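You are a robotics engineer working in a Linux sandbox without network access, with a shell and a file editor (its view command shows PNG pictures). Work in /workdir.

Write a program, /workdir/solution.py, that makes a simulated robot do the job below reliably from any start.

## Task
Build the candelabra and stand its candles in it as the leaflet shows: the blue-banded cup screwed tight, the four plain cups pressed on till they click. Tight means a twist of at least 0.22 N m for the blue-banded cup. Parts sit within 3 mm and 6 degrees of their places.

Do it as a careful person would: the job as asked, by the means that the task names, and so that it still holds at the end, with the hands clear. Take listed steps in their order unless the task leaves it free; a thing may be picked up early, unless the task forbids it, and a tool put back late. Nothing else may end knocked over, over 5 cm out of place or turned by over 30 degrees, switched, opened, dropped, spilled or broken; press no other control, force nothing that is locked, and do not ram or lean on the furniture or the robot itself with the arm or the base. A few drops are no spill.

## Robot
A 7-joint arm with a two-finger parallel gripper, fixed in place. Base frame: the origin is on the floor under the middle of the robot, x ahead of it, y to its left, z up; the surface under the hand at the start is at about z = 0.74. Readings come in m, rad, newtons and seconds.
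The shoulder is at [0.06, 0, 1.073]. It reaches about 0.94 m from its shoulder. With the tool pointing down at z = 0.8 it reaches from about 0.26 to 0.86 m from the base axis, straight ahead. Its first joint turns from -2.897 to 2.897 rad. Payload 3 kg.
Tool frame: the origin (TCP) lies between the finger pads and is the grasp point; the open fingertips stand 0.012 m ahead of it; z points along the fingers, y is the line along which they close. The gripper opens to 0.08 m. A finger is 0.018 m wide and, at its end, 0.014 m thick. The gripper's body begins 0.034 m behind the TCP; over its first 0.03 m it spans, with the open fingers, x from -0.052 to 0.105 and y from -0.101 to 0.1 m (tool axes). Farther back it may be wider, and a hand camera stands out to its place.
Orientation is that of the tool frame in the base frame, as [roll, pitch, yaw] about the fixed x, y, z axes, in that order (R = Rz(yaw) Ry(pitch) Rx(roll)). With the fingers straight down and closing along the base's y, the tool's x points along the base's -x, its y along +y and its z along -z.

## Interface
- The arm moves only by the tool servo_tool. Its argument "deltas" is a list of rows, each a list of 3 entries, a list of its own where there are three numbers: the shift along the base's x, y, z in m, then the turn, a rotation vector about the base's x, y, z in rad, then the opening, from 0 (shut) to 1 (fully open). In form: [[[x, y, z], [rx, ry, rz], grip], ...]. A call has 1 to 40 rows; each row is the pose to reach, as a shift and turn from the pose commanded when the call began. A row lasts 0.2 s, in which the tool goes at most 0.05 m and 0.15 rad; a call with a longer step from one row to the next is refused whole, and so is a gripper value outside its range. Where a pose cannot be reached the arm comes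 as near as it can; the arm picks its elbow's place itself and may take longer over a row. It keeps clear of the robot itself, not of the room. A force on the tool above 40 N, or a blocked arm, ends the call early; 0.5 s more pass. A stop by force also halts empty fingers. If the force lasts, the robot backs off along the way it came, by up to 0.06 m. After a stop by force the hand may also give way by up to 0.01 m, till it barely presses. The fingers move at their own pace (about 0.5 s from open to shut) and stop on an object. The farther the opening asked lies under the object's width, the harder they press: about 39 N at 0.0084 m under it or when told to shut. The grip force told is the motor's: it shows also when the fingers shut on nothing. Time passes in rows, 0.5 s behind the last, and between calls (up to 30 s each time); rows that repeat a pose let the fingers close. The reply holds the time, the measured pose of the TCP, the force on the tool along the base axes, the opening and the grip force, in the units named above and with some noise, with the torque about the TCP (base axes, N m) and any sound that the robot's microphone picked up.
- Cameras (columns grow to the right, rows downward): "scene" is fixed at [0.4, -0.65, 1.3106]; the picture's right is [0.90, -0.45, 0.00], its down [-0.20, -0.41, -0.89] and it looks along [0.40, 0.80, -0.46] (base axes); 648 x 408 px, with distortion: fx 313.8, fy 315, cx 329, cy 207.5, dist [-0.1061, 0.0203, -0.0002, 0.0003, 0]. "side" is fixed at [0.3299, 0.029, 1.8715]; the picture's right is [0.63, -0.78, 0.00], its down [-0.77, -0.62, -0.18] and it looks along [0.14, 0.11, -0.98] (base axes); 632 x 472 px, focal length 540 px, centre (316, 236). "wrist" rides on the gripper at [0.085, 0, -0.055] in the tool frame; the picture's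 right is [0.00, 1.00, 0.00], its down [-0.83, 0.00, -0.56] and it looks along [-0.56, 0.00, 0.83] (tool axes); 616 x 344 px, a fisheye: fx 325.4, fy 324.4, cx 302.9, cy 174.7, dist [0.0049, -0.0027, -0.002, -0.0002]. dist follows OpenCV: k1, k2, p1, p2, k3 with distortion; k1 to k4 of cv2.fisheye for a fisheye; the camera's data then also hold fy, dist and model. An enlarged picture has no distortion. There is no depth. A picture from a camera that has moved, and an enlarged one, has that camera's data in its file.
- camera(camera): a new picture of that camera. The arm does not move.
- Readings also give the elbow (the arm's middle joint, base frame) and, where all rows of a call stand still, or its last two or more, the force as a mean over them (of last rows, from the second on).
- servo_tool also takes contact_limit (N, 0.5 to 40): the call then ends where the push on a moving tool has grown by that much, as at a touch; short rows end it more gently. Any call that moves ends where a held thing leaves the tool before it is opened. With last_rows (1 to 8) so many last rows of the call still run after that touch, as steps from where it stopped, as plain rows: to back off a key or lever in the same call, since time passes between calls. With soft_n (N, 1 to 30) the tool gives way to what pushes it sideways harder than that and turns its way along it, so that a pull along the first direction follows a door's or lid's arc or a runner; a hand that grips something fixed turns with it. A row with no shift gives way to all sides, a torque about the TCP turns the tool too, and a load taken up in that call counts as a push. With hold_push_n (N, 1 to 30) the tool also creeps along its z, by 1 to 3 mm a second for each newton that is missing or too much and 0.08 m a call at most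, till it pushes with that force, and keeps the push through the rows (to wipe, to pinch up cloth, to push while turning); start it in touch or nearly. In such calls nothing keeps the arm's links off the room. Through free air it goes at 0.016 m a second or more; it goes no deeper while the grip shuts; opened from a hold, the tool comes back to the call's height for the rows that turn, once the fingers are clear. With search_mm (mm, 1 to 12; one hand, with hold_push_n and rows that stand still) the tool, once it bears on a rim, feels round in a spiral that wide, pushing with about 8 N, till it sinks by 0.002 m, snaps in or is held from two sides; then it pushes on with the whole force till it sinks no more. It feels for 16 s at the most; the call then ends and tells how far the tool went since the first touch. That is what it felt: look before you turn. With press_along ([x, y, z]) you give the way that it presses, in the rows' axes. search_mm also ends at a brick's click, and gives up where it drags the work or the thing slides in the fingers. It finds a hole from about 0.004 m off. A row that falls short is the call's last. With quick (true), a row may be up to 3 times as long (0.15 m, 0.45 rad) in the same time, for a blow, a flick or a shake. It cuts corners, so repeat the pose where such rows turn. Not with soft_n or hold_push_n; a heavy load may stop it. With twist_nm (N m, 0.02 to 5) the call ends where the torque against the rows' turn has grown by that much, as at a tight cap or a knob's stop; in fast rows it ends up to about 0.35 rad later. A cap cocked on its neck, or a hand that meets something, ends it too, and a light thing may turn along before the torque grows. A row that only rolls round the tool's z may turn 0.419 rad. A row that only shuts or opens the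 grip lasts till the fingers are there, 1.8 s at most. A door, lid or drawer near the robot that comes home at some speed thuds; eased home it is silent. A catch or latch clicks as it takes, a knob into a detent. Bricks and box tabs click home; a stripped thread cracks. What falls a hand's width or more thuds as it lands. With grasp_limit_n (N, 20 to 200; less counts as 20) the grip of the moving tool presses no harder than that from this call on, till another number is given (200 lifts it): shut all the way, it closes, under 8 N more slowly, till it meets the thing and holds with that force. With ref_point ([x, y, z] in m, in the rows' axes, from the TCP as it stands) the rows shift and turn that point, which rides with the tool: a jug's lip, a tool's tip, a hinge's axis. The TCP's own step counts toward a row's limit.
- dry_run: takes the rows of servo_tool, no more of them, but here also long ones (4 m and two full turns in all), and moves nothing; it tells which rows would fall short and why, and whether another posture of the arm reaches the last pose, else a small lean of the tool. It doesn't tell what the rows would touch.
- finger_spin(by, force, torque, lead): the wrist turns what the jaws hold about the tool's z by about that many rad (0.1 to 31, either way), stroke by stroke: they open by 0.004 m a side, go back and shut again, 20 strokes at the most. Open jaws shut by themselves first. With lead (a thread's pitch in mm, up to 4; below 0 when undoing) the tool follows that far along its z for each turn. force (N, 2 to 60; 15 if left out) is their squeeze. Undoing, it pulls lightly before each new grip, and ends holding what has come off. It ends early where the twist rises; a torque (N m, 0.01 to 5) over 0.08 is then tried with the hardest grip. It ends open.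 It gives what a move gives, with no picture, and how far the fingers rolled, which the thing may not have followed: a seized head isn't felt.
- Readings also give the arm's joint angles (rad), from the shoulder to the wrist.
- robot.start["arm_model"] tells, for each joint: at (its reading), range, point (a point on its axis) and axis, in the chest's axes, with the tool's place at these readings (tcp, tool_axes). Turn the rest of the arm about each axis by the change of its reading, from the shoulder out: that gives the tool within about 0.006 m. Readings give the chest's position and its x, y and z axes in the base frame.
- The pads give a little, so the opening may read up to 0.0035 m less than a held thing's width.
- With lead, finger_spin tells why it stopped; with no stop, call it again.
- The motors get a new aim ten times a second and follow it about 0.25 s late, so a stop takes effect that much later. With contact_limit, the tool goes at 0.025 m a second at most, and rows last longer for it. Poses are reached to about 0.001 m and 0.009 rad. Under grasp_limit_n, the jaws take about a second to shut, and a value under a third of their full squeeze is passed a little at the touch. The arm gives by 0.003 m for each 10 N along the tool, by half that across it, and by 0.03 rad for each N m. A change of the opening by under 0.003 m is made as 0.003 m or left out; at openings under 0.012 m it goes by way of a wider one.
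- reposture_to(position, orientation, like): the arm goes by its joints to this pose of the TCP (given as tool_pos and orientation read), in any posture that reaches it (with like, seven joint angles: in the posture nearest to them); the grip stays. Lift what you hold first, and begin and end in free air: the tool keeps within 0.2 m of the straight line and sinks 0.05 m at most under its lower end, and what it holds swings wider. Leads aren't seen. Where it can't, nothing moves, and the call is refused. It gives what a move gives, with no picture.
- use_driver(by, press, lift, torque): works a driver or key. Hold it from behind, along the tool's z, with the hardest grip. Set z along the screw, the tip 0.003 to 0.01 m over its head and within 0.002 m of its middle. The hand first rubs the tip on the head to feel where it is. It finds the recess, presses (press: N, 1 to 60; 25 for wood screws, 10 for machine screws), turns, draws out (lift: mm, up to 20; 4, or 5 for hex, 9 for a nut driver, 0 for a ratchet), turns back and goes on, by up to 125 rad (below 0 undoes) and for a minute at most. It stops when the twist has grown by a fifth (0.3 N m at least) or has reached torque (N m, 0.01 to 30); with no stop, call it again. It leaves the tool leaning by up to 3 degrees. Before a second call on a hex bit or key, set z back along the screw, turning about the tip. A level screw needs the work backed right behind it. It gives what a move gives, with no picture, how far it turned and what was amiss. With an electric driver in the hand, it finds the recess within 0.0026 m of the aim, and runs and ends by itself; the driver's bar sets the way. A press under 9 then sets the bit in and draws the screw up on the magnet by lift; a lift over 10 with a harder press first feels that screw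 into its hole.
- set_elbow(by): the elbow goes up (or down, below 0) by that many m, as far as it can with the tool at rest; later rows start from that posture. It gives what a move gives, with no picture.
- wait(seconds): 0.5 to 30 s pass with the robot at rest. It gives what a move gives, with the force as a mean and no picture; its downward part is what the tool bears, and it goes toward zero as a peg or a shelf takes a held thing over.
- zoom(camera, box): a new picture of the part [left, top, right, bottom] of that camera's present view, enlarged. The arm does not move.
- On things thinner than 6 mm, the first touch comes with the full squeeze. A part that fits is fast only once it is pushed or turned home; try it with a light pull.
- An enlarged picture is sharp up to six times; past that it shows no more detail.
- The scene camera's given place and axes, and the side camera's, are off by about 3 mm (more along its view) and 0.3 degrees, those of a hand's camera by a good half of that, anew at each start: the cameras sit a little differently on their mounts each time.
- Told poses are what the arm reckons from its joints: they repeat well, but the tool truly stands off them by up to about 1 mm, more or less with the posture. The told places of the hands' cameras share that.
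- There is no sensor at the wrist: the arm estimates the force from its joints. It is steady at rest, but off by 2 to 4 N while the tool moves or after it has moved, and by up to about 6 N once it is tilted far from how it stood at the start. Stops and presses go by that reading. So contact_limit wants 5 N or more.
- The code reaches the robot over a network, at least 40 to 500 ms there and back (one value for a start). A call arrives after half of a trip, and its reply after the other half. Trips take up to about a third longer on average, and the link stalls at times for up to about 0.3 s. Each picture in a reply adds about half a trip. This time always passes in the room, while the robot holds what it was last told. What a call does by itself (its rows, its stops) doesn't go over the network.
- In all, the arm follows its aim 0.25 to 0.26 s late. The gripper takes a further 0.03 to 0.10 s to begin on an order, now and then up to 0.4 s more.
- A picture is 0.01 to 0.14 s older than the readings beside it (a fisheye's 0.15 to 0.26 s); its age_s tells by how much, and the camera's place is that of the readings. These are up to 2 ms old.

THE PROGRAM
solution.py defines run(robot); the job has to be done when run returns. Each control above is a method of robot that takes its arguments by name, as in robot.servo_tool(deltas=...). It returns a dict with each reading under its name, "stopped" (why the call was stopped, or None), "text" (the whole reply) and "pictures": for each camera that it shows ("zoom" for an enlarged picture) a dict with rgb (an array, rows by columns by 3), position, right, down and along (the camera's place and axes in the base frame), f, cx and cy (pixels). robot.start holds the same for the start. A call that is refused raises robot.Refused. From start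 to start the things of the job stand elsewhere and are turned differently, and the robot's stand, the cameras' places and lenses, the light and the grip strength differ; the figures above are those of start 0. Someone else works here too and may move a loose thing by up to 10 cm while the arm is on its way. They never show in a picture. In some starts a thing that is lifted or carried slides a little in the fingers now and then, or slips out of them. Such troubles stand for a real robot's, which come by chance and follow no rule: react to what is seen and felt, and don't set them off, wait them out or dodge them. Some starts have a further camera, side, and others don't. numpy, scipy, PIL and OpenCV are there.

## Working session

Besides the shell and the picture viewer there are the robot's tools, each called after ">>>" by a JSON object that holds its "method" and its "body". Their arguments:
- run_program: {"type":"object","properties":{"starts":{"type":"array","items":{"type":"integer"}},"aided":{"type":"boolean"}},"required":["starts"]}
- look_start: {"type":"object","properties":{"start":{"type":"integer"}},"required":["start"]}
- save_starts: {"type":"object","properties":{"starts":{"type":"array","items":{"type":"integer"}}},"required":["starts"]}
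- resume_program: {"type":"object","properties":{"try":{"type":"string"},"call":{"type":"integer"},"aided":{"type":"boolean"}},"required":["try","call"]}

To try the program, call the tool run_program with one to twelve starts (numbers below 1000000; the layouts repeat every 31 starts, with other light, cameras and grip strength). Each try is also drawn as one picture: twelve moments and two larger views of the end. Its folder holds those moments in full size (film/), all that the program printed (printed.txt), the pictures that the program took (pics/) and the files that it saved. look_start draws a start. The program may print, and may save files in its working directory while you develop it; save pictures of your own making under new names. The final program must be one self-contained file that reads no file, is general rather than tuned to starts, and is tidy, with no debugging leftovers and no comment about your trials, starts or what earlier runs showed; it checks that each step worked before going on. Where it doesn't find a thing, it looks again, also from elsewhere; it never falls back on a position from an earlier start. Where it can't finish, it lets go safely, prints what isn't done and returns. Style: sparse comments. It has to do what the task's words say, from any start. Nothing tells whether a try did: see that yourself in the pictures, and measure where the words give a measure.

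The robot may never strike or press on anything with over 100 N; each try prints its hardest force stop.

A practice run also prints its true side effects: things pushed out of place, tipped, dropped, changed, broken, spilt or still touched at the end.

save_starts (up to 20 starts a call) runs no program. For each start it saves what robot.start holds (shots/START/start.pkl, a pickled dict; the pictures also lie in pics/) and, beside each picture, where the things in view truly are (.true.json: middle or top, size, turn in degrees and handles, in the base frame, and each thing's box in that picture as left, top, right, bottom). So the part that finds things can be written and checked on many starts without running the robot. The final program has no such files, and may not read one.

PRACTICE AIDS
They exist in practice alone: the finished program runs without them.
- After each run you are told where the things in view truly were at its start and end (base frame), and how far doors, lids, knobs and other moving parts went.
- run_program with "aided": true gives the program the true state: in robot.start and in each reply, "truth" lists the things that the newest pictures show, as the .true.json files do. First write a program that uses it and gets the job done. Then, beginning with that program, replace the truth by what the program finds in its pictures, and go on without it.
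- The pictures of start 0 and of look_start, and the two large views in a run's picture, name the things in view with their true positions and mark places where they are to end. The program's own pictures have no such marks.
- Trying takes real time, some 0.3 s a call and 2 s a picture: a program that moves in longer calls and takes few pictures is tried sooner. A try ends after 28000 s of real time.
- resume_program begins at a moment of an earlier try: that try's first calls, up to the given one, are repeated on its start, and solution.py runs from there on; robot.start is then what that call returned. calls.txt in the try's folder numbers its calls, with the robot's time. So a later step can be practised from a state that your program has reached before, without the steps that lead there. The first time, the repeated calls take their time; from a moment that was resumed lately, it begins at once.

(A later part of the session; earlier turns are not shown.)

```bash
cd /workdir && cat src/a_base.py src/b_shapes.py src/c_parts.py src/d_view.py
```

```text
"""Builds the candelabra and stands its candles in it, guided by the wrist camera."""
from functools import cache, cached_property
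from typing import NamedTuple

import cv2
import numpy as np
from scipy import ndimage
from scipy.spatial.transform import Rotation, Slerp

MM = 1e-3
DEG = np.pi / 180
UP = np.array([0.0, 0.0, 1.0])


class Trouble(Exception):
    """A step did not work out; it may be tried again."""


def unit(v):
    v = np.asarray(v, float)
    return v / (np.linalg.norm(v, axis=-1, keepdims=True) + 1e-12)


def turn(vector):
    return Rotation.from_rotvec(vector).as_matrix()


def turn_between(old, new):
    return Rotation.from_matrix(new @ old.T).as_rotvec()


def level(angle):
    return np.array([np.cos(angle), np.sin(angle), 0.0])


def heading(v):
    return np.arctan2(v[1], v[0])


def wrap(angle, period=2 * np.pi):
    return (angle + period / 2) % period - period / 2


def apart(a, b):
    """Distance seen from above."""
    return np.hypot(a[0] - b[0], a[1] - b[1])


def at_height(p, z):
    return np.array([p[0], p[1], z])


class Pose(NamedTuple):
    p: np.ndarray
    R: np.ndarray = np.eye(3)

    @property
    def axis(self):
        return self.R[:, 2]

    @property
    def lean(self):
        return np.arccos(np.clip(self.R[2, 2], -1, 1))

    def __matmul__(self, other):
        return Pose(self.point(other.p), self.R @ other.R)

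    def inverse(self):
        return Pose(-self.p @ self.R, self.R.T)

    def point(self, local):
        return self.p + np.asarray(local) @ self.R.T

    def local(self, point):
        return (point - self.p) @ self.R

    def along(self, distance):
        return self.p + self.axis * distance

    def shifted(self, by):
        return Pose(self.p + by, self.R)

    def turned(self, vector, about):
        R = turn(vector)
        return Pose(about + R @ (self.p - about), R @ self.R)


class Shape:
    """A turned part, given by its section in mm: (radius, height), from the bottom's middle
    outward, up, and inward again. The corners listed in rings show as edges from any side."""

    def __init__(self, section, rings=(), seen=(0, np.inf)):
        self.section = np.array(section, float) * MM
        self.rings = self.section[list(rings)]
        self.seen = np.array(seen) * MM
        self.radius, self.height = self.section.max(0)
        solid = np.zeros((int(self.height / MM * 4) + 9, int(self.radius / MM * 4) + 9), np.uint8)
        cv2.fillPoly(solid, [np.round(self.section / MM * 4 + 4).astype(np.int32)], 1)
        solid[:, :4] = solid[:, 4:5]
        self.solid = cv2.erode(solid, np.ones((3, 3))) > 0
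        points, normals = [], []
        for a, b in zip(self.section[:-1], self.section[1:]):
            count = max(2, int(np.linalg.norm(b - a) / (0.8 * MM)))
            points += list(np.linspace(a, b, count))
            normals += [unit([b[1] - a[1], a[0] - b[0]])] * count
        self.points, self.normals = np.array(points), np.array(normals)

    def edges(self, eye, step):
        """Points and directions of the edges that show from eye, all in the part's frame."""
        far, facing = np.hypot(*eye[:2]) + 1e-9, heading(eye)
        (r, h), (nr, nh) = self.points.T, self.normals.T
        angles = np.arange(0, 2 * np.pi, min(step / self.radius, 0.3))
        front = nr[:, None] * (far * np.cos(angles) - r[:, None]) + (nh * (eye[2] - h))[:, None] > 0
        i, j = np.nonzero(front[1:] != front[:-1])
        corner = np.abs(r[i + 1] - r[i]) + np.abs(h[i + 1] - h[i]) < 1e-9
        circles = [np.c_[r[i], h[i], angles[j]][corner]]
        for ring in self.rings:
            circles.append(np.c_[np.tile(ring, (len(angles), 1)), angles])
        cr, ch, ca = np.unique(np.vstack(circles), axis=0).T
        every = np.maximum(1, np.sqrt(self.radius / np.maximum(cr, MM))).astype(int)
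        keep = (np.round(ca / angles[1]) % every == 0) & (cr > MM)
        cr, ch, ca = cr[keep], ch[keep], ca[keep] + facing
        X = np.c_[cr * np.cos(ca), cr * np.sin(ca), ch]
        T = np.c_[-np.sin(ca), np.cos(ca), 0 * ca]
        cosine = (r - nh * (eye[2] - h) / np.where(nr == 0, 1e-9, nr)) / far
        flank = np.nonzero(np.abs(cosine) < 1)[0]
        if len(flank):
            shown = 0.8 * MM * np.hypot(far, 1e-9) / np.linalg.norm(eye - [0, 0, self.height / 2])
            flank = flank[::max(1, int(step / max(shown, 0.2 * MM)))]
            a = facing + np.r_[1, -1][:, None] * np.arccos(cosine[flank])
            a, k = a.ravel(), np.tile(flank, 2)
            X = np.vstack([X, np.c_[r[k] * np.cos(a), r[k] * np.sin(a), h[k]]])
            T = np.vstack([T, np.c_[-nh[k] * np.cos(a), -nh[k] * np.sin(a), nr[k]]])
        ray = unit(eye - X)
        walk = np.arange(0.8 * MM, np.hypot(2 * self.radius, self.height), 0.8 * MM)
        Q = X[:, None] + ray[:, None] * walk[:, None]
        rows = np.clip(Q[..., 2] / MM * 4 + 4.5, 0, self.solid.shape[0] - 1).astype(int)
        cols = np.clip(np.hypot(Q[..., 0], Q[..., 1]) / MM * 4 + 4.5, 0, self.solid.shape[1] - 1).astype(int)
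        keep = ~self.solid[rows, cols].any(1) & (np.abs((T * ray).sum(1)) < 0.995)
        keep &= (X[:, 2] >= self.seen[0]) & (X[:, 2] <= self.seen[1])
        return X[keep], T[keep]

    @cached_property
    def surface(self):
        angles = np.arange(0, 2 * np.pi, 1.4 * MM / self.radius)
        r, h = self.points.T[:, :, None]
        return np.stack([r * np.cos(angles), r * np.sin(angles), h + 0 * angles], -1).reshape(-1, 3)


class Group:
    """Several turned parts with parallel axes, each with its place in mm."""

    def __init__(self, *members):
        self.members = [(shape, np.array(place, float) * MM) for shape, place in members]
        self.radius = max(shape.radius + np.hypot(*place[:2]) for shape, place in self.members)
        self.height = max(shape.height + place[2] for shape, place in self.members)
        self.surface = np.vstack([shape.surface + place for shape, place in self.members])

    def edges(self, eye, step):
        found = [(shape.edges(eye - place, step), place) for shape, place in self.members]
        return np.vstack([X + place for (X, _), place in found]), np.vstack([T for (_, T), _ in found])


CUP_FOOT = [(0, 10), (4.2, 10), (4.2, 1), (5.2, 0), (9.4, 0), (9.3, 3), (7.9, 6), (8.4, 11), (13.7, 17)]
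CUP_MOUTH = [(14.1, 35), (15.5, 36.7), (15.5, 38), (12.5, 38), (11.3, 35), (11.3, 18), (0, 18)]

FOOT = Shape([(0, 0), (62.8, 0), (62.8, 4.5), (40, 11), (20, 20.5), (20, 26), (0, 26)], rings=(2,))
ROD = Shape([(0, 0), (3.8, 0), (3.8, 175), (4, 175.3), (4, 186.6), (3, 189), (0, 189)], rings=(5,), seen=(175.2, 190))
STEM = Shape([(4.6, 1.5), (6, 0), (17.8, 0), (17.8, 3), (18.8, 10.5), (21.5, 19.5), (26.1, 37.3), (28, 47),
              (26.5, 54), (23.6, 59.2), (18.9, 63.3), (13, 66.3), (13, 70), (6, 70), (4.6, 68.5), (4.6, 1.5)],
             rings=(2, 12, 13, 14))
COLLAR = Shape([(4.4, 1.2), (5.6, 0), (16, 0), (16, 4), (13, 7), (16, 10), (16, 14), (5.6, 14), (4.4, 12.8),
                (4.4, 1.2)], rings=(6, 7, 8))
HUB = Shape([(4.4, 1.2), (5.6, 0), (13, 0), (13, 30), (5.6, 30), (4.4, 28.8), (4.4, 1.2)], rings=(3, 4, 5))
SEAT = Shape([(0, 14), (4, 14), (11.8, 17), (12, 20), (4, 20), (4, 32.5), (2.8, 35), (0, 35)],
             rings=(3, 6), seen=(16, 36))
BALL = Shape([(4.6, 1.6), (6.2, 0), (10, 0.6), (14, 3.7), (17.2, 9), (18.4, 16), (17.2, 23), (14, 28.3),
              (10, 31.4), (6.2, 32), (4.6, 30.3), (4.6, 1.6)], rings=(10,))
PAN = Shape([(4.6, 0), (12, 0), (27.5, 7), (27.7, 10), (20, 6.3), (4.6, 4.5), (4.6, 0)], rings=(3, 4))
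CUP = Shape(CUP_FOOT + CUP_MOUTH, rings=(4, 8, 11, 12))
BLUE_CUP = Shape(CUP_FOOT + [(17.7, 18.8), (17.9, 31), (14, 31)] + CUP_MOUTH, rings=(4, 14, 15))
BARE_CANDLE = Shape([(0, 0), (10.5, 0), (10.5, 85.7), (3, 100), (0, 100)])
CANDLE = Shape(BARE_CANDLE.section / MM, seen=(22, 101))
PEG = Shape([(0, 20), (4, 20), (4, 32.5), (2.8, 35), (0, 35)], rings=(3,), seen=(25, 36))
ARM_KNOT = Shape([(0, 0), (5, 0), (5, 32), (0, 32)])
ARM_ENDS = [88 * level(k * 90 * DEG) for k in range(4)]
BRANCH = Group((HUB, (0, 0, 0)), *((SEAT, end) for end in ARM_ENDS))
BRANCH.surface = np.vstack([BRANCH.surface] + [ARM_KNOT.surface[::3] + (end * share - 15 * UP) * MM
                                               for end in ARM_ENDS for share in np.arange(0.15, 0.9, 0.06)])
STAND = Group((FOOT, (0, 0, 0)), (ROD, (0, 0, 0)))


class Kind(NamedTuple):
    """least: the share of its outline that has to show.
    grip: where the pads take it, above its bottom, and span: its width there, in mm.
    tilts: of the hand that fits it, and rests: the leans at which it stays put, in degrees.
    perch: its bottom's height on the table and on its wooden holder, in mm."""
    name: str
    model: Shape
    colour: str
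    least: float
    grip: float = 0
    span: float = 0
    tilts: tuple = (0, 12, -12, 22, -22)
    rests: tuple = (0,)
    perch: tuple = (0, 8)


KINDS = {kind.name: kind for kind in (
    Kind("foot", STAND, "brass", 0.5),
    Kind("stem", STEM, "china", 0.55, 46, 56, (-39,), (0, 78, 180)),
    Kind("collar", COLLAR, "brass", 0.6, 12, 32, (-39,), (0, 90)),
    Kind("branch", BRANCH, "brass", 0.42, 24, 26, (0,), perch=(15, 23)),
    Kind("ball", BALL, "china", 0.42, 17, 37, rests=(0, 90)),
    Kind("pan", PAN, "china", 0.65, 8.5, 55.5, rests=(0, 180), perch=(0, 20)),
    Kind("blue-banded cup", BLUE_CUP, "banded", 0.52, 25, 36, (0,), (0, 66, 90, 180)),
    Kind("plain cup", CUP, "brass", 0.58, 24, 30, rests=(0, 87.5, 180)),
    Kind("blue candle", CANDLE, "blue", 0.7, 77, 21, rests=(0, 90), perch=(0, 6)),
    Kind("cream candle", CANDLE, "cream", 0.75, 77, 21, rests=(0, 90), perch=(0, 6)))}


class Part:
    def __init__(self, kind, pose):
        self.kind, self.pose = kind, pose

    @property
    def centre(self):
        return self.pose.along(self.kind.model.height / 2)

    @property
    def surface(self):
        return self.pose.point(self.kind.model.surface)

    @property
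    def upright(self):
        return self.pose.lean < 25 * DEG

    @property
    def lying(self):
        return 25 * DEG <= self.pose.lean <= 155 * DEG

    @property
    def rest(self):
        """The nearest lean at which it stays put on the table."""
        return min(self.kind.rests, key=lambda lean: abs(lean * DEG - self.pose.lean))


def resting(kind, place, support, lean, toward):
    """The pose of a part that rests on the level support with its middle over place."""
    R = turn(UP * toward) @ turn([0, lean, 0])
    pose = Pose(place - R[:, 2] * kind.model.height / 2, R)
    return pose.shifted(UP * (support - pose.point(kind.model.surface)[:, 2].min()))


def lookup(image, u, v):
    """Bilinear samples of an image at arrays of columns and rows."""
    shape = np.shape(u)
    count = int(np.prod(shape))
    flat = [np.resize(np.asarray(a, np.float32).ravel(), (count // 1024 + 1, 1024)) for a in (u, v)]
    out = cv2.remap(image, *flat, cv2.INTER_LINEAR, borderMode=cv2.BORDER_REPLICATE)
    return out.reshape(-1, *image.shape[2:])[:count].reshape(shape + image.shape[2:])


class View:
    """A picture with its camera. hidden(points) tells which points the hand covers."""

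    def __init__(self, picture, camera, hidden=None):
        self.rgb = np.asarray(picture["rgb"])[..., :3].astype(np.float32)
        self.camera, self.eye, self.hidden = camera, camera.p, hidden
        self.f, self.fy = picture["f"], picture.get("fy") or picture["f"]
        self.centre = picture["cx"] - 0.5, picture["cy"] - 0.5
        self.fisheye = picture["dist"] if picture.get("model") == "fisheye" else None
        logs = np.log(cv2.GaussianBlur(self.rgb, (0, 0), 0.8) + 8)
        r, g, b = logs.transpose(2, 0, 1)
        self.tones = np.dstack([r - g, g - b, g])
        self.contrast = np.dstack([2 * (r - g), 1.5 * (g - b), (r + g + b) / 3])

    def bent(self, angle):
        return angle * np.polyval([*self.fisheye[::-1], 1], angle ** 2)

    def project(self, points):
        d = self.camera.local(points)
        if self.fisheye is None:
            scale = 1 / np.maximum(d[..., 2], 1e-6)
        else:
            off = np.hypot(d[..., 0], d[..., 1]) + 1e-12
            scale = self.bent(np.arctan2(off, d[..., 2])) / off
        return self.centre[0] + self.f * scale * d[..., 0], self.centre[1] + self.fy * scale * d[..., 1]

    def ray(self, u, v):
        x, y = (u - self.centre[0]) / self.f, (v - self.centre[1]) / self.fy
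        z = np.ones_like(x)
        if self.fisheye is not None:
            off = np.hypot(x, y) + 1e-12
            z = off / np.tan(off * off / self.bent(off))
        return unit(np.stack([x, y, z], -1)) @ self.camera.R.T

    def on_level(self, u, v, z):
        ray = self.ray(u, v)
        return self.eye + ray * ((z - self.eye[2]) / np.minimum(ray[..., 2:], -1e-3))

    def inside(self, u, v, margin=2):
        rows, cols = self.rgb.shape[:2]
        return (u >= margin) & (u <= cols - 1 - margin) & (v >= margin) & (v <= rows - 1 - margin)

    def shows(self, points):
        seen = self.inside(*self.project(points), margin=4)
        return seen & ~self.hidden(points) if self.hidden else seen

    def pixel(self, point):
        """The size of a pixel at that point."""
        return np.linalg.norm(point - self.eye) / self.f

    def outline(self, model, pose, step):
        """The model's visible edge points, with the directions along and across the edges."""
        X, T = model.edges(pose.local(self.eye), step)
        X, T = pose.point(X), T @ pose.R.T
        seen = self.shows(X)
        ray = unit(X[seen] - self.eye)
        across = unit(np.cross(T[seen], ray))
        return X[seen], np.cross(ray, across), across

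    def crossings(self, X, along, across, reach):
        """Offsets and strengths of the edges that run like the model's within reach of its points."""
        pixel = max(self.pixel(X.mean(0)), 0.08 * MM)
        count = int(reach / pixel) + 4
        s = np.arange(-count, count + 1) * pixel
        side = np.array([-2.0, 0.0, 2.0]) * pixel
        strip = X[:, None, None] + across[:, None, None] * s[:, None, None] + along[:, None, None] * side[:, None]
        tones = lookup(self.contrast, *self.project(strip))
        mean = tones.mean(2)
        rise = np.linalg.norm(mean[:, 2:] - mean[:, :-2], axis=-1)
        slant = np.linalg.norm(tones[:, 1:-1, 2] - tones[:, 1:-1, 0], axis=-1) / 2
        a, b, c = rise[:, :-2], rise[:, 1:-1], rise[:, 2:]
        peak = (b >= a) & (b > c) & (slant[:, 1:-1] < 0.5 * b)
        offset = s[2:-2] + pixel * np.clip(0.5 * (a - c) / np.minimum(a - 2 * b + c, -1e-9), -0.5, 0.5)
        floor = 0.012 + np.percentile(rise, 30, axis=1, keepdims=True)
        over = np.maximum(b - floor, 0)
        return offset, peak * over / (over + 0.04)


class Match(NamedTuple):
    pose: Pose
    score: float


def freedom(shifts, turns=(), lever=(0, 0, 0)):
    """The ways a pose may change, each vector as long as the change to be expected.
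    The lever leads from the point that it turns about to the model's middle."""
    return np.array([np.r_[s, 0, 0, 0] for s in shifts] + [np.r_[np.cross(t, lever), t] for t in turns]).T


def refine(views, model, pose, free, reach=2 * MM):
    """Draws the model onto the pictures' edges. The score is the share of its outline that is there."""
    pivot, moved, score = model.height / 2, np.zeros(free.shape[1]), 0.0
    for span in (reach, reach / 2, 0.6 * MM):
        centre = pose.along(pivot)
        slopes, offsets, strengths, grains = [], [], [], []
        for view in views:
            X, along, across = view.outline(model, pose, max(1.2 * MM, 3 * view.pixel(centre)))
            if len(X) < 8:
                continue
            offset, strength = view.crossings(X, along, across, 1.5 * span + view.pixel(centre))
            best = np.argsort(-strength, axis=1)[:, :6]
            offsets.append(np.take_along_axis(offset, best, 1))
            strengths.append(np.take_along_axis(strength, best, 1))
            slopes.append(np.c_[across, np.cross(X - centre, across)] @ free)
            grains.append(np.full(len(X), max(0.22 * MM, 0.7 * view.pixel(centre))))
        if not slopes:
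            return Match(pose, 0.0)
        J, offset, strength, grain = np.vstack(slopes), np.vstack(offsets), np.vstack(strengths), np.hstack(grains)
        change, index = np.zeros(free.shape[1]), np.arange(len(J))
        for width in np.geomspace(span, span / 3, 8):
            width = np.maximum(width, grain)
            pull = strength * np.exp(-0.5 * ((offset - (J @ change)[:, None]) / width[:, None]) ** 2)
            pick = pull.argmax(1)
            weight = pull[index, pick] / (4 * width) ** 2
            change = np.linalg.solve(J.T @ (J * weight[:, None]) + np.eye(len(change)),
                                     J.T @ (weight * offset[index, pick]) - moved)
        moved += change
        step = free @ change
        pose = pose.turned(step[3:], centre).shifted(step[:3])
        near = np.abs(offset - (J @ change)[:, None]) < 1.6 * grain[:, None]
        score = np.minimum(1, 2 * (strength * near).max(1)).mean()
    return Match(pose, score)


def scan(view, model, poses, spread, ways=np.eye(3)[:2], keep=3):
    """Slides each pose over a grid of shifts and returns those that best meet the picture's edges."""
    centre = poses[0].along(model.height / 2)
    pitch = max(spread / 22, 0.8 * MM, view.pixel(centre))
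    smooth = cv2.GaussianBlur(view.contrast, (0, 0), max(0.5, 0.55 * pitch / view.pixel(centre)))
    gx, gy = (cv2.Sobel(smooth, -1, *d) * (pitch / view.pixel(centre) / 4) for d in ((1, 0), (0, 1)))
    xx, yy, xy = (gx * gx).sum(2), (gy * gy).sum(2), (gx * gy).sum(2)
    size = np.hypot(xx - yy, 2 * xy) + 1e-9
    weight = np.sqrt(size) / (np.sqrt(size) + 0.08) / size
    field = np.dstack([(xx - yy) * weight, 2 * xy * weight])
    ticks = np.arange(-round(spread / pitch), round(spread / pitch) + 1) * pitch
    shifts = np.stack(np.meshgrid(ticks, ticks), -1) @ np.asarray(ways)
    found = []
    for pose in poses:
        X, _, across = view.outline(model, pose, max(3 * MM, 2 * pitch))
        if len(X) < 8:
            continue
        u, v = view.project(X)
        u2, v2 = view.project(X + across * MM)
        angle = 2 * np.arctan2(v2 - v, u2 - u)
        U, V = view.project(X + shifts[:, :, None])
        agree = (lookup(field, U, V) * np.c_[np.cos(angle), np.sin(angle)]).sum(-1)
        score = (np.maximum(agree, 0) * view.inside(U, V)).mean(-1)
        for i, j in zip(*np.nonzero(score == ndimage.maximum_filter(score, 5))):
            found.append(Match(pose.shifted(shifts[i, j]), score[i, j]))
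    return [match.pose for match in sorted(found, key=lambda m: -m.score)[:keep]]


def locate(views, model, poses, free, spread, ways=np.eye(3)[:2], keep=3):
    starts = scan(views[0], model, poses, spread, ways, keep)
    matches = [refine(views, model, pose, free, max(1.5 * MM, spread / 20)) for pose in starts]
    return max(matches, key=lambda m: m.score, default=Match(poses[0], 0.0))
```

```bash
cd /workdir && cat src/e_arm.py src/f_room.py src/g_relief.py
```

```text
class Chain:
    """The arm's kinematics, for many poses at once."""

    def __init__(self, start):
        model, chest = start["arm_model"], np.array(start["chest position"])
        self.rest = np.array(model["at"])
        self.axes, self.points = unit(model["axis"]), np.array(model["point"]) + chest
        self.shoulder = self.points[0]
        self.tool = Pose(np.array(model["tcp"]) + chest, np.array(model["tool_axes"]).T)
        self.low, self.high = np.array(model["range"]).T
        self.low[[0, 3]], self.high[[0, 3]] = (-2.0, 0.65), (2.0, 2.9)  # clear of the stand, the elbow well bent

    def forward(self, q):
        """The tool's places and axes, and a point on each joint with its axis."""
        R, shift, points, axes = np.tile(np.eye(3), (len(q), 1, 1)), 0, [], []
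        for i, (point, axis) in enumerate(zip(self.points, self.axes)):
            points.append(R @ point + shift)
            axes.append(R @ axis)
            R = R @ turn(np.outer(q[:, i] - self.rest[i], axis))
            shift = points[-1] - R @ point
        return R @ self.tool.p + shift, R @ self.tool.R, np.stack(points, 1), np.stack(axes, 1)

    def solve(self, poses, q=None, steps=45):
        """Joint angles for the poses, and how far they stay from their ends (below 0: out of reach)."""
        p, R = np.array([pose.p for pose in poses]), np.array([pose.R for pose in poses])
        if q is None:
            middle = (self.low[6] + self.high[6]) / 2
            q = np.tile([0, 0.1, 0, 2, 0, 1, 0], (len(p), 1))
            q[:, 0] = heading((p - self.shoulder).T)
            q[:, 6] = middle + wrap(q[:, 0] - np.arctan2(-R[:, 0, 1], R[:, 1, 1]) - middle)
        q = np.broadcast_to(q, (len(p), 7))
        for step in range(steps):
            now, axes_now, points, axes = self.forward(q)
            miss = np.c_[p - now, 0.25 * Rotation.from_matrix(R @ axes_now.transpose(0, 2, 1)).as_rotvec()]
            J = np.concatenate([np.cross(axes, now[:, None] - points), 0.25 * axes], 2)
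            inverse = J @ np.linalg.inv(J.transpose(0, 2, 1) @ J + 1e-4 * np.eye(6))
            wish = 0.5 * (np.maximum(self.low + 0.4 - q, 0) - np.maximum(q - self.high + 0.4, 0))
            wish[:, 0], wish[:, 2] = 0, -0.12 * q[:, 2]
            wish *= step < steps - 7
            change = wish + (inverse @ (miss - (wish[:, None] @ J)[:, 0])[..., None])[..., 0]
            change /= np.maximum(1, np.abs(change).max(1, keepdims=True) / 0.25)
            q = np.clip(q + change, self.low, self.high)
        slack = np.minimum(q - self.low, self.high - q).min(1)
        return q, np.where((np.linalg.norm(miss, axis=1) < MM) & (slack > 0), slack, -1)

    def forearm(self, q):
        """Points along the forearm, from the wrist on."""
        points = self.forward(q)[2]
        return np.linspace(points[:, 4], points[:, 3], 7, axis=1)[:, :6]


def hand_blocks(width):
    """The hand as rounded blocks in the tool's frame: middles, half sizes, radii. Fingers come first."""
    w = width / 2 / MM
    blocks = np.array([
        (-9, 9, w, w + 14, -7, 12, 0), (-9, 9, -w - 14, -w, -7, 12, 0),
        (-10, 10, w + 2, w + 20, -20, -7, 0), (-10, 10, -w - 20, -w - 2, -20, -7, 0),
        (-11, 11, w + 2, w + 28, -40, -20, 0), (-11, 11, -w - 28, -w - 2, -40, -20, 0),
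        (-14, 14, -98, 94, -50, -40, 6), (-16, 16, -94, 90, -92, -55, 10), (-50, -28, -12, 12, -79, -47, 2),
        (89, 90, -6, 6, -66, -66, 18), (55, 72, -3, 3, -80, -78, 7), (25, 52, -3, 3, -92, -88, 7),
        (0, 0, 0, 0, -225, -140, 47), (-15, 15, -80, -40, -140, -125, 12)]) * MM
    low, high = blocks[:, 0:6:2], blocks[:, 1:6:2]
    return (low + high) / 2, (high - low) / 2, blocks[:, 6]


def tool_axes(facing, tilt=0.0):
    """Axes of a hand whose camera looks toward facing. Tilt swings the fingers that way too."""
    return turn(UP * facing) @ turn([0, -tilt, 0]) @ np.diag([-1.0, 1.0, -1.0])


class Dropped(Trouble):
    """The held part has left the fingers."""


class Arm:
    OPEN = 80 * MM

    def __init__(self, robot):
        self.robot, self.chain = robot, Chain(robot.start)
        self.opening, self.clicks = self.OPEN, 0
        self.note(robot.start)

    def note(self, reply):
        self.reply, self.width, self.q = reply, reply["width"], np.array(reply["joint angles"])
        self.clicks += "click" in reply["text"]
        self.pose = Pose(np.array(reply["tool_pos"]), Rotation.from_euler("xyz", reply["orientation"]).as_matrix())
        return reply

    def run(self, poses, **options):
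        """Sends poses as rows. Tells whether a contact cut them short."""
        origin = self.pose
        for first in range(0, len(poses), 40):
            rows = [[(pose.p - origin.p).tolist(), turn_between(origin.R, pose.R).tolist(), self.opening / self.OPEN]
                    for pose in poses[first:first + 40]]
            reply = self.note(self.robot.servo_tool(deltas=rows, **options))
            if "left the tool" in (reply["stopped"] or ""):
                raise Dropped("the part slipped out of the fingers")
            if reply["stopped"]:
                return True
            if "out of reach" in reply["text"] and np.linalg.norm(self.pose.p - poses[:first + 40][-1].p) > 2 * MM:
                raise Trouble("a pose was out of reach")
            origin = poses[first:first + 40][-1]
        return False

    def follow(self, path, speed=0.2, **options):
        """Goes through the poses of path, starting and ending softly."""
        path = [self.pose, *path]
        cost = [max(np.linalg.norm(b.p - a.p) / speed, np.linalg.norm(turn_between(a.R, b.R)) / 0.6, 1e-6)
                for a, b in zip(path, path[1:])]
        times = np.r_[0, np.cumsum(cost)]
        count = int(times[-1] / 0.2) + 3
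        pace = np.minimum(np.minimum(np.arange(count) + 1, np.arange(count, 0, -1)), 3)
        at = np.cumsum(pace) / pace.sum() * times[-1]
        places = np.array([np.interp(at, times, column) for column in np.array([pose.p for pose in path]).T]).T
        axes = Slerp(times, Rotation.from_matrix([pose.R for pose in path]))(np.minimum(at, times[-1])).as_matrix()
        return self.run([*map(Pose, places, axes), path[-1]], **options)

    def move(self, *path, speed=0.2):
        if self.follow(path, speed):
            raise Trouble("the arm met something on its way")

    def feel(self, goal, limit=7, speed=0.02):
        """Moves slowly toward goal and tells whether it touched something."""
        return self.follow([goal], speed, contact_limit=limit)

    def rise(self, by, speed=0.1):
        self.move(self.pose.shifted(UP * by), speed=speed)

    def lifted(self, pose, q, z):
        """Two poses with joint angles on the way up to height z: straight up, then in or out to stay in reach."""
        inward = -level(heading(pose.p - self.chain.shoulder))
        heights, offsets = np.linspace(max(z, pose.p[2]), pose.p[2], 8), sorted(np.arange(-4, 9) * 0.03, key=abs)
        way = [(pose, q)]
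        for goals in ([Pose(at_height(pose.p, h), pose.R) for h in heights],
                      [Pose(at_height(pose.p + inward * d, heights[0]), pose.R) for d in offsets]):
            angles, slack = self.chain.solve(goals, q, 25)
            best = np.argmax(np.minimum(slack, 0.08))
            way.append((goals[best], angles[best]) if slack[best] > 0 else way[-1])
        return way[1:]

    def rise_to(self, z):
        if self.pose.p[2] < z:
            self.move(*(pose for pose, _ in self.lifted(self.pose, self.q, z)))

    def route(self, goal, z):
        """The way to above goal at about height z, even in the joints: poses and joint angles."""
        down = self.lifted(goal, self.chain.solve([goal])[0][0], z)
        stations = self.lifted(self.pose, self.q, z) + down[::-1]
        q = [np.linspace(qa, qb, int(max(np.linalg.norm(b.p - a.p) / 0.025, np.abs(qb - qa).max() / 0.08)) + 2)
             for (a, qa), (b, qb) in zip(stations, stations[1:])]
        q = np.vstack(q)
        return list(map(Pose, *self.chain.forward(q)[:2])), q

    def fingers(self, opening):
        self.opening = float(np.clip(opening, 0, self.OPEN))
        self.run([self.pose] * 3)

    def reposture(self, pose, q):
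        angles = Rotation.from_matrix(pose.R).as_euler("xyz")
        try:
            self.robot.reposture_to(position=pose.p.tolist(), orientation=angles.tolist(), like=q.tolist())
        except self.robot.Refused:
            return False
        self.note(self.robot.wait(seconds=0.5))
        return True


class Pads:
    """The edges of the open fingers' pads that face the camera, in the tool's frame."""
    height = 0.0
    LINES = np.array([[(8.8, 49.1, -5), (8.8, 49.1, 8)], [(8.8, 41, 9.3), (8.8, 48, 9.3)],
                      [(8.8, 41, -5.8), (8.8, 48, -5.8)], [(-8, 48.15, -5.8), (8, 48.15, -5.8)],
                      [(-8.4, 41, -5.8), (-8.4, 47.5, -5.8)]]) * MM

    def edges(self, eye, step):
        lines = np.vstack([self.LINES, self.LINES * [1, -1, 1]])
        return (np.linspace(lines[:, 0], lines[:, 1], 10, axis=1).reshape(-1, 3),
                np.repeat(unit(lines[:, 1] - lines[:, 0]), 10, axis=0))


class Camera:
    """The wrist camera, brought into line with the arm's readings and with the fingers."""
    MOUNT = Pose(np.array([0.085, 0, -0.055]), np.array([[0, 1, 0], unit([-125, 0, -85]), unit([-85, 0, 125])]).T)

    def __init__(self, arm):
        self.arm, self.mount, self.errors = arm, self.MOUNT, []
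        self.last = self.view(arm.robot.start["pictures"]["wrist"])

    def view(self, picture):
        told = Pose(np.array(picture["position"]), np.array([picture[k] for k in ("right", "down", "along")]).T)
        expected = self.arm.pose @ self.MOUNT
        self.errors.append(np.r_[expected.p - told.p, turn_between(told.R, expected.R)])
        error = np.median(self.errors, axis=0)
        tool = self.arm.pose = Pose(told.p + error[:3], turn(error[3:]) @ told.R) @ self.MOUNT.inverse()
        middle, half, _ = (part[:6] for part in hand_blocks(self.arm.width))

        def hidden(points):
            start = self.mount.p - middle
            way = (tool.local(points) - self.mount.p)[..., None, :] + 1e-9
            a, b = (-half - 1.5 * MM - start) / way, (half + 1.5 * MM - start) / way
            return (np.minimum(a, b).max(-1) < np.minimum(np.maximum(a, b).min(-1), 1)).any(-1)

        return View(picture, tool @ self.mount, hidden)

    def wide(self):
        self.last = self.view(self.arm.robot.camera(camera="wrist")["pictures"]["wrist"])
        return self.last

    def close(self, point, radius):
        """An enlarged picture of what lies within radius of point."""
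        camera = self.arm.pose @ self.mount
        u, v = self.last.project(self.last.camera.point(camera.local(point)))
        half = max(25, self.last.f * radius / np.linalg.norm(point - camera.p))
        if not self.last.inside(u, v):
            raise Trouble("the place is out of the camera's sight")
        rows, cols = self.last.rgb.shape[:2]
        box = np.clip([u - half, v - half, u + half, v + half], 0, [cols, rows] * 2).astype(int).tolist()
        return self.view(self.arm.robot.zoom(camera="wrist", box=box)["pictures"]["zoom"])

    def calibrate(self):
        """Finds the camera's true place on the hand from the open fingers. Tells whether they showed well."""
        views = [self.close(self.arm.pose.point([0, y, 0]), 22 * MM) for y in (-46 * MM, 46 * MM)]
        tool, (right, down, along) = self.arm.pose, views[0].camera.R.T
        for view in views:
            view.hidden = None
        free = freedom([2 * MM * right, 2 * MM * down, 4 * MM * along])
        starts = [tool.shifted((along * a + down * d) * MM) for a in (-6, -2, 2, 6) for d in (-1.5, 1.5)]
        best = max((refine(views, Pads(), start, free) for start in starts), key=lambda m: m.score)
        if best.score > 0.7:
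            self.mount = self.mount.shifted(-tool.local(best.pose.p))
        return best.score > 0.7

    def aimed(self, point, distance, facing, slant=0.0):
        """The tool's pose from which the camera looks at point, slant off the vertical."""
        R = tool_axes(facing, slant - np.arccos(self.mount.R[2, 2]))
        return Pose(point - R @ (self.mount.p + self.mount.axis * distance), R)


def disc(radius):
    size = 2 * int(round(radius)) + 1
    return cv2.getStructuringElement(cv2.MORPH_ELLIPSE, (size, size))


def grown(mask, by):
    return cv2.dilate(mask.astype(np.uint8), disc(by)) > 0


def large_patches(mask, area):
    _, labels, stats, _ = cv2.connectedComponentsWithStats(mask.astype(np.uint8), connectivity=4)
    return mask & (stats[:, cv2.CC_STAT_AREA] >= area)[labels]


def roughness(view):
    smooth = cv2.GaussianBlur(view.contrast, (0, 0), 0.8)
    return np.sqrt(sum((cv2.Sobel(smooth, -1, *d) ** 2).sum(2) for d in ((1, 0), (0, 1)))) / 8


def table_tone(views):
    """The most common tone of the smooth and light parts of the pictures."""
    tones = np.vstack([cv2.blur(v.tones, (5, 5))[(roughness(v) < 0.01) & (v.rgb[..., 1] > 90)][::7] for v in views])
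    counts, *edges = np.histogram2d(*tones[:, :2].T, bins=np.arange(-0.5, 0.5, 0.005))
    peak = np.unravel_index(ndimage.gaussian_filter(counts, 1.5).argmax(), counts.shape)
    near = np.linalg.norm(tones[:, :2] - edges[0][list(peak)], axis=1) < 0.02
    return np.median(tones[near], axis=0)


def materials(view, tone):
    """Masks of what a picture shows, by its tones against the table's."""
    red, yellow, light = (view.tones - tone).transpose(2, 0, 1)
    brass = yellow - 0.9 * red > 0.27
    grey = (np.abs(red) < 0.06) & (np.abs(yellow) < 0.08) & (light < 0.3) & (light > -0.9)
    rough = roughness(view)
    table = large_patches(~grown(~grey | (rough > max(0.011, 3 * np.percentile(rough, 15))), 2), 3500)
    plain = grey & (rough < 0.028)
    table = grey & grown(ndimage.binary_dilation(table, iterations=9, mask=plain), 2)
    brown = ~brass & (red > 0.13) & (yellow > 0.17)
    brown = large_patches(grown(~grown(~brown, 2), 2), 500)
    return dict(brass=brass, plain=plain, table=table, wood=brown & (red < yellow), ground=table | brown)


class Plan:
    """What pictures from above show of each place of a level grid, at any height."""
    CELL, CELLS, SPREAD, SIZE = 4 * MM, 520, 1.7, 900

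    def __init__(self, views, middle):
        self.corner = middle[:2] - self.CELL * self.CELLS / 2
        self.tone, self.sheets = table_tone(views), []
        slopes = np.linspace(-self.SPREAD, self.SPREAD, self.SIZE)
        rays = np.stack([*np.meshgrid(slopes, slopes), np.full((self.SIZE,) * 2, -1.0)], -1)
        for view in views:
            u, v = (a.astype(np.float32) for a in view.project(view.eye + rays))
            rows, cols = view.rgb.shape[:2]
            seen = view.shows(view.eye + view.ray(*np.meshgrid(np.arange(0.0, cols, 4), np.arange(0.0, rows, 4))))
            seen = cv2.resize(cv2.erode(seen.astype(np.uint8), disc(1)), (cols, rows)) > 0
            sheet = {name: cv2.remap((mask & seen).astype(np.uint8), u, v, cv2.INTER_NEAREST)
                     for name, mask in dict(materials(view, self.tone), seen=seen).items()}
            grey = lookup(view.contrast, u, v)[..., 2]
            grain = cv2.GaussianBlur(grey, (0, 0), 1.5) - cv2.GaussianBlur(grey, (0, 0), 5)
            sheet["grain"] = sheet["seen"] * grain / np.sqrt(cv2.GaussianBlur(grain ** 2, (0, 0), 6) + 1e-3)
            self.sheets.append((view.eye, sheet))

    def layers(self, name, z):
        for eye, sheet in self.sheets:
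            scale = (self.SIZE - 1) / (2 * self.SPREAD * (eye[2] - z))
            mapping = np.c_[np.eye(2) * scale * self.CELL, (self.corner - eye[:2]) * scale + (self.SIZE - 1) / 2]
            yield cv2.warpAffine(sheet[name], mapping, (self.CELLS,) * 2, flags=cv2.WARP_INVERSE_MAP)

    def votes(self, name, z):
        return sum(self.layers(name, z))

    def share(self, name, z):
        return self.votes(name, z) / np.maximum(self.votes("seen", z), 2)

    def heights(self, table):
        """How high things reach over each place: up to where the ground shows behind them or,
        for broad things with a pattern, up to the level at which the pictures agree."""
        levels = np.arange(4, 320, 6) * MM
        top, solid, agreement = np.zeros((self.CELLS,) * 2), True, []
        for h in levels:
            seen, ground = self.votes("seen", table + h), self.votes("ground", table + h)
            solid = (solid | (h < 35 * MM)) & (seen >= 2) & (ground == 0)
            top[solid] = h
            grains = list(self.layers("grain", table + h))
            pairs = np.maximum(seen * (seen - np.float32(1)), 6)
            agreement.append((sum(grains) ** 2 - sum(g * g for g in grains)) / pairs * (ground <= seen // 3))
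        agreement = ndimage.gaussian_filter(np.array(agreement), (1, 2.5, 2.5))
        sure = large_patches(agreement.max(0) > 0.2, 400)
        surface = ndimage.median_filter(levels[agreement.argmax(0)], 5)
        distance, nearest = ndimage.distance_transform_edt(~sure, return_indices=True)
        broad = grown(~grown(top == 0, 9), 14)
        ceiling = surface[tuple(nearest)] + 15 * MM + 2 * distance * self.CELL
        top = np.where(broad, np.minimum(top, ceiling), top)
        top *= ndimage.binary_opening(top > 0, np.ones((2, 2))) | (top > 80 * MM)
        return np.maximum(top, surface * (sure & grown(broad, 10) & (surface > 80 * MM)))

    def table_level(self, guess, views):
        """The table's height, from the broad brass foot that stands on it."""
        levels = guess + np.arange(-0.08, 0.08, 0.004)
        z = levels[np.argmax([(self.share("brass", z) ** 4).sum() for z in levels])]
        depth = ndimage.distance_transform_edt(grown(self.share("brass", z) > 0.5, 1))
        place = self.place(np.unravel_index(cv2.blur(depth, (5, 5)).argmax(), depth.shape))
        fit = refine(views, FOOT, Pose(at_height(place, z - 10 * MM)), freedom(np.eye(3) * 10 * MM), 8 * MM)
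        return fit.pose.p[2]

    def table_top(self, z):
        bare = large_patches(self.share("table", z) > 0.5, 500) & (self.votes("seen", z) > 2)
        top = np.zeros(bare.shape, np.uint8)
        if not bare.any():
            raise Trouble("the table was not seen")
        return cv2.fillConvexPoly(top, cv2.convexHull(cv2.findNonZero(bare.astype(np.uint8))), 1) > 0

    def boards(self, z):
        """Wooden holders, with the places that their parts hide."""
        wood = large_patches(grown(~grown(self.share("wood", z) < 0.5, 1), 1), 60)
        outlines, _ = cv2.findContours(wood.astype(np.uint8), cv2.RETR_EXTERNAL, cv2.CHAIN_APPROX_SIMPLE)
        filled = np.zeros(wood.shape, np.uint8)
        for outline in outlines:
            cv2.fillConvexPoly(filled, cv2.convexHull(outline), 1)
        return (filled > 0) & (self.share("table", z) < 0.5)

    def place(self, cell):
        return np.r_[self.corner + np.array(cell[::-1]) * self.CELL, 0]

    def distances(self, point):
        x, y = (self.corner - point[:2])[:, None] + np.arange(self.CELLS) * self.CELL
        return np.hypot(x, y[:, None])

    def cells(self, points):
        index = np.clip(np.round((points[..., :2] - self.corner) / self.CELL).astype(int), 0, self.CELLS - 1)
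        return index[..., 1], index[..., 0]

    def spot(self, cell):
        mask = np.zeros((self.CELLS,) * 2, bool)
        mask[cell] = True
        return mask

    def at(self, image, points):
        return image[self.cells(points)]


def on_sphere(count):
    z = np.linspace(-1, 1, count + 2)[1:-1]
    angle, r = np.arange(count) * 2.39996, np.sqrt(1 - z * z)
    return np.c_[r * np.cos(angle), r * np.sin(angle), z]


@cache
def hand_points(opening_mm):
    """Points on the hand's faces, in the tool's frame."""
    points = []
    for index, (middle, half, radius) in enumerate(zip(*hand_blocks(opening_mm * MM))):
        pitch = (4 if index < 6 else 6 if radius < 30 * MM else 9) * MM
        ticks = [np.linspace(-size, size, int(2 * size / pitch) + 2) for size in half + radius]
        grid = np.stack(np.meshgrid(*ticks), -1).reshape(-1, 3)
        grid = grid[(np.abs(grid) > half + radius - 1e-6).any(1)]
        core = np.clip(grid, -half, half)
        points.append(middle + core + unit(grid - core) * radius)
    return np.vstack(points)


class Relief:
    """The height of everything in the way, and how near the arm comes to it."""
    CELL = Plan.CELL / 2
    MARGINS = np.array([0, 3, 7, 14, 30]) * MM
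    BLOCKED = 50

    def __init__(self, room, surfaces):
        self.corner, self.table, self.chain = room.plan.corner, room.table, room.arm.chain
        top = np.kron(room.fixed, np.ones((2, 2), np.float32))
        for points in surfaces:
            np.maximum.at(top, self.cells(points), (points[:, 2] - self.table).astype(np.float32))
        self.top = top = np.where(top > 0, top, np.float32(-1))
        self.maps = [cv2.dilate(top, disc(m / self.CELL)) + self.table + MM + m / 4 for m in self.MARGINS]

    def cells(self, points):
        index = np.clip(((points[..., :2] - self.corner) / self.CELL + 1).astype(int), 0, 2 * Plan.CELLS - 1)
        return index[..., 1], index[..., 0]

    def within(self, points):
        """For each margin, how many of the points come that near to something."""
        cells = self.cells(points)
        return np.array([(points[..., 2] < top[cells]).sum(-1) for top in self.maps])

    def arm_points(self, q):
        return (self.chain.forearm(q)[:, :, None] + 68 * MM * on_sphere(90)).reshape(len(q), -1, 3)

    def risks(self, poses, opening, rise=0.06):
        """A cost for each pose of the hand: BLOCKED or more if it touches something,
        and far more if it, or the pose that much higher, is out of reach."""
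        opening = np.broadcast_to(opening, len(poses))
        q, slack = self.chain.solve(poses)
        slack = np.minimum(slack, self.chain.solve([pose.shifted(UP * rise) for pose in poses], q, 16)[1])
        risk = np.where(slack < 0.03, 10 * self.BLOCKED, 40 * np.maximum(0.3 - slack, 0))
        for i, arm in zip(np.nonzero(slack >= 0.03)[0], self.arm_points(q)[slack >= 0.03]):
            hand = poses[i].point(hand_points(round(opening[i] / MM)))
            near_hand, near_arm = self.within(hand), self.within(arm)
            nearness = np.sqrt(near_hand) @ [4, 1.5, 0.5, 0.15, 0.03] + np.sqrt(near_arm) @ [6, 0, 0, 2, 0.7]
            touches = near_hand[0] + near_arm[2] > 0
            risk[i] += self.BLOCKED + nearness if touches else 30 * np.tanh(nearness / 30)
            risk[i] += 4 * self.BLOCKED * (min(hand[:, 2].min(), arm[:, 2].min() - 0.01) < self.table + 1.8 * MM)
        return risk

    def crowding(self, path, q, points):
        """How much of the arm, and of points that ride with the tool, comes near to something along a path."""
        swept = np.vstack([pose.point(points) for pose in path]) - UP * 10 * MM
        near_hand, near_arm = self.within(swept), self.within(self.arm_points(q).reshape(-1, 3))
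        return near_hand @ [100, 0, 30, 5, 1] + near_arm @ [300, 0, 0, 30, 0] + 100 * (swept[:, 2] < self.table).sum()
```

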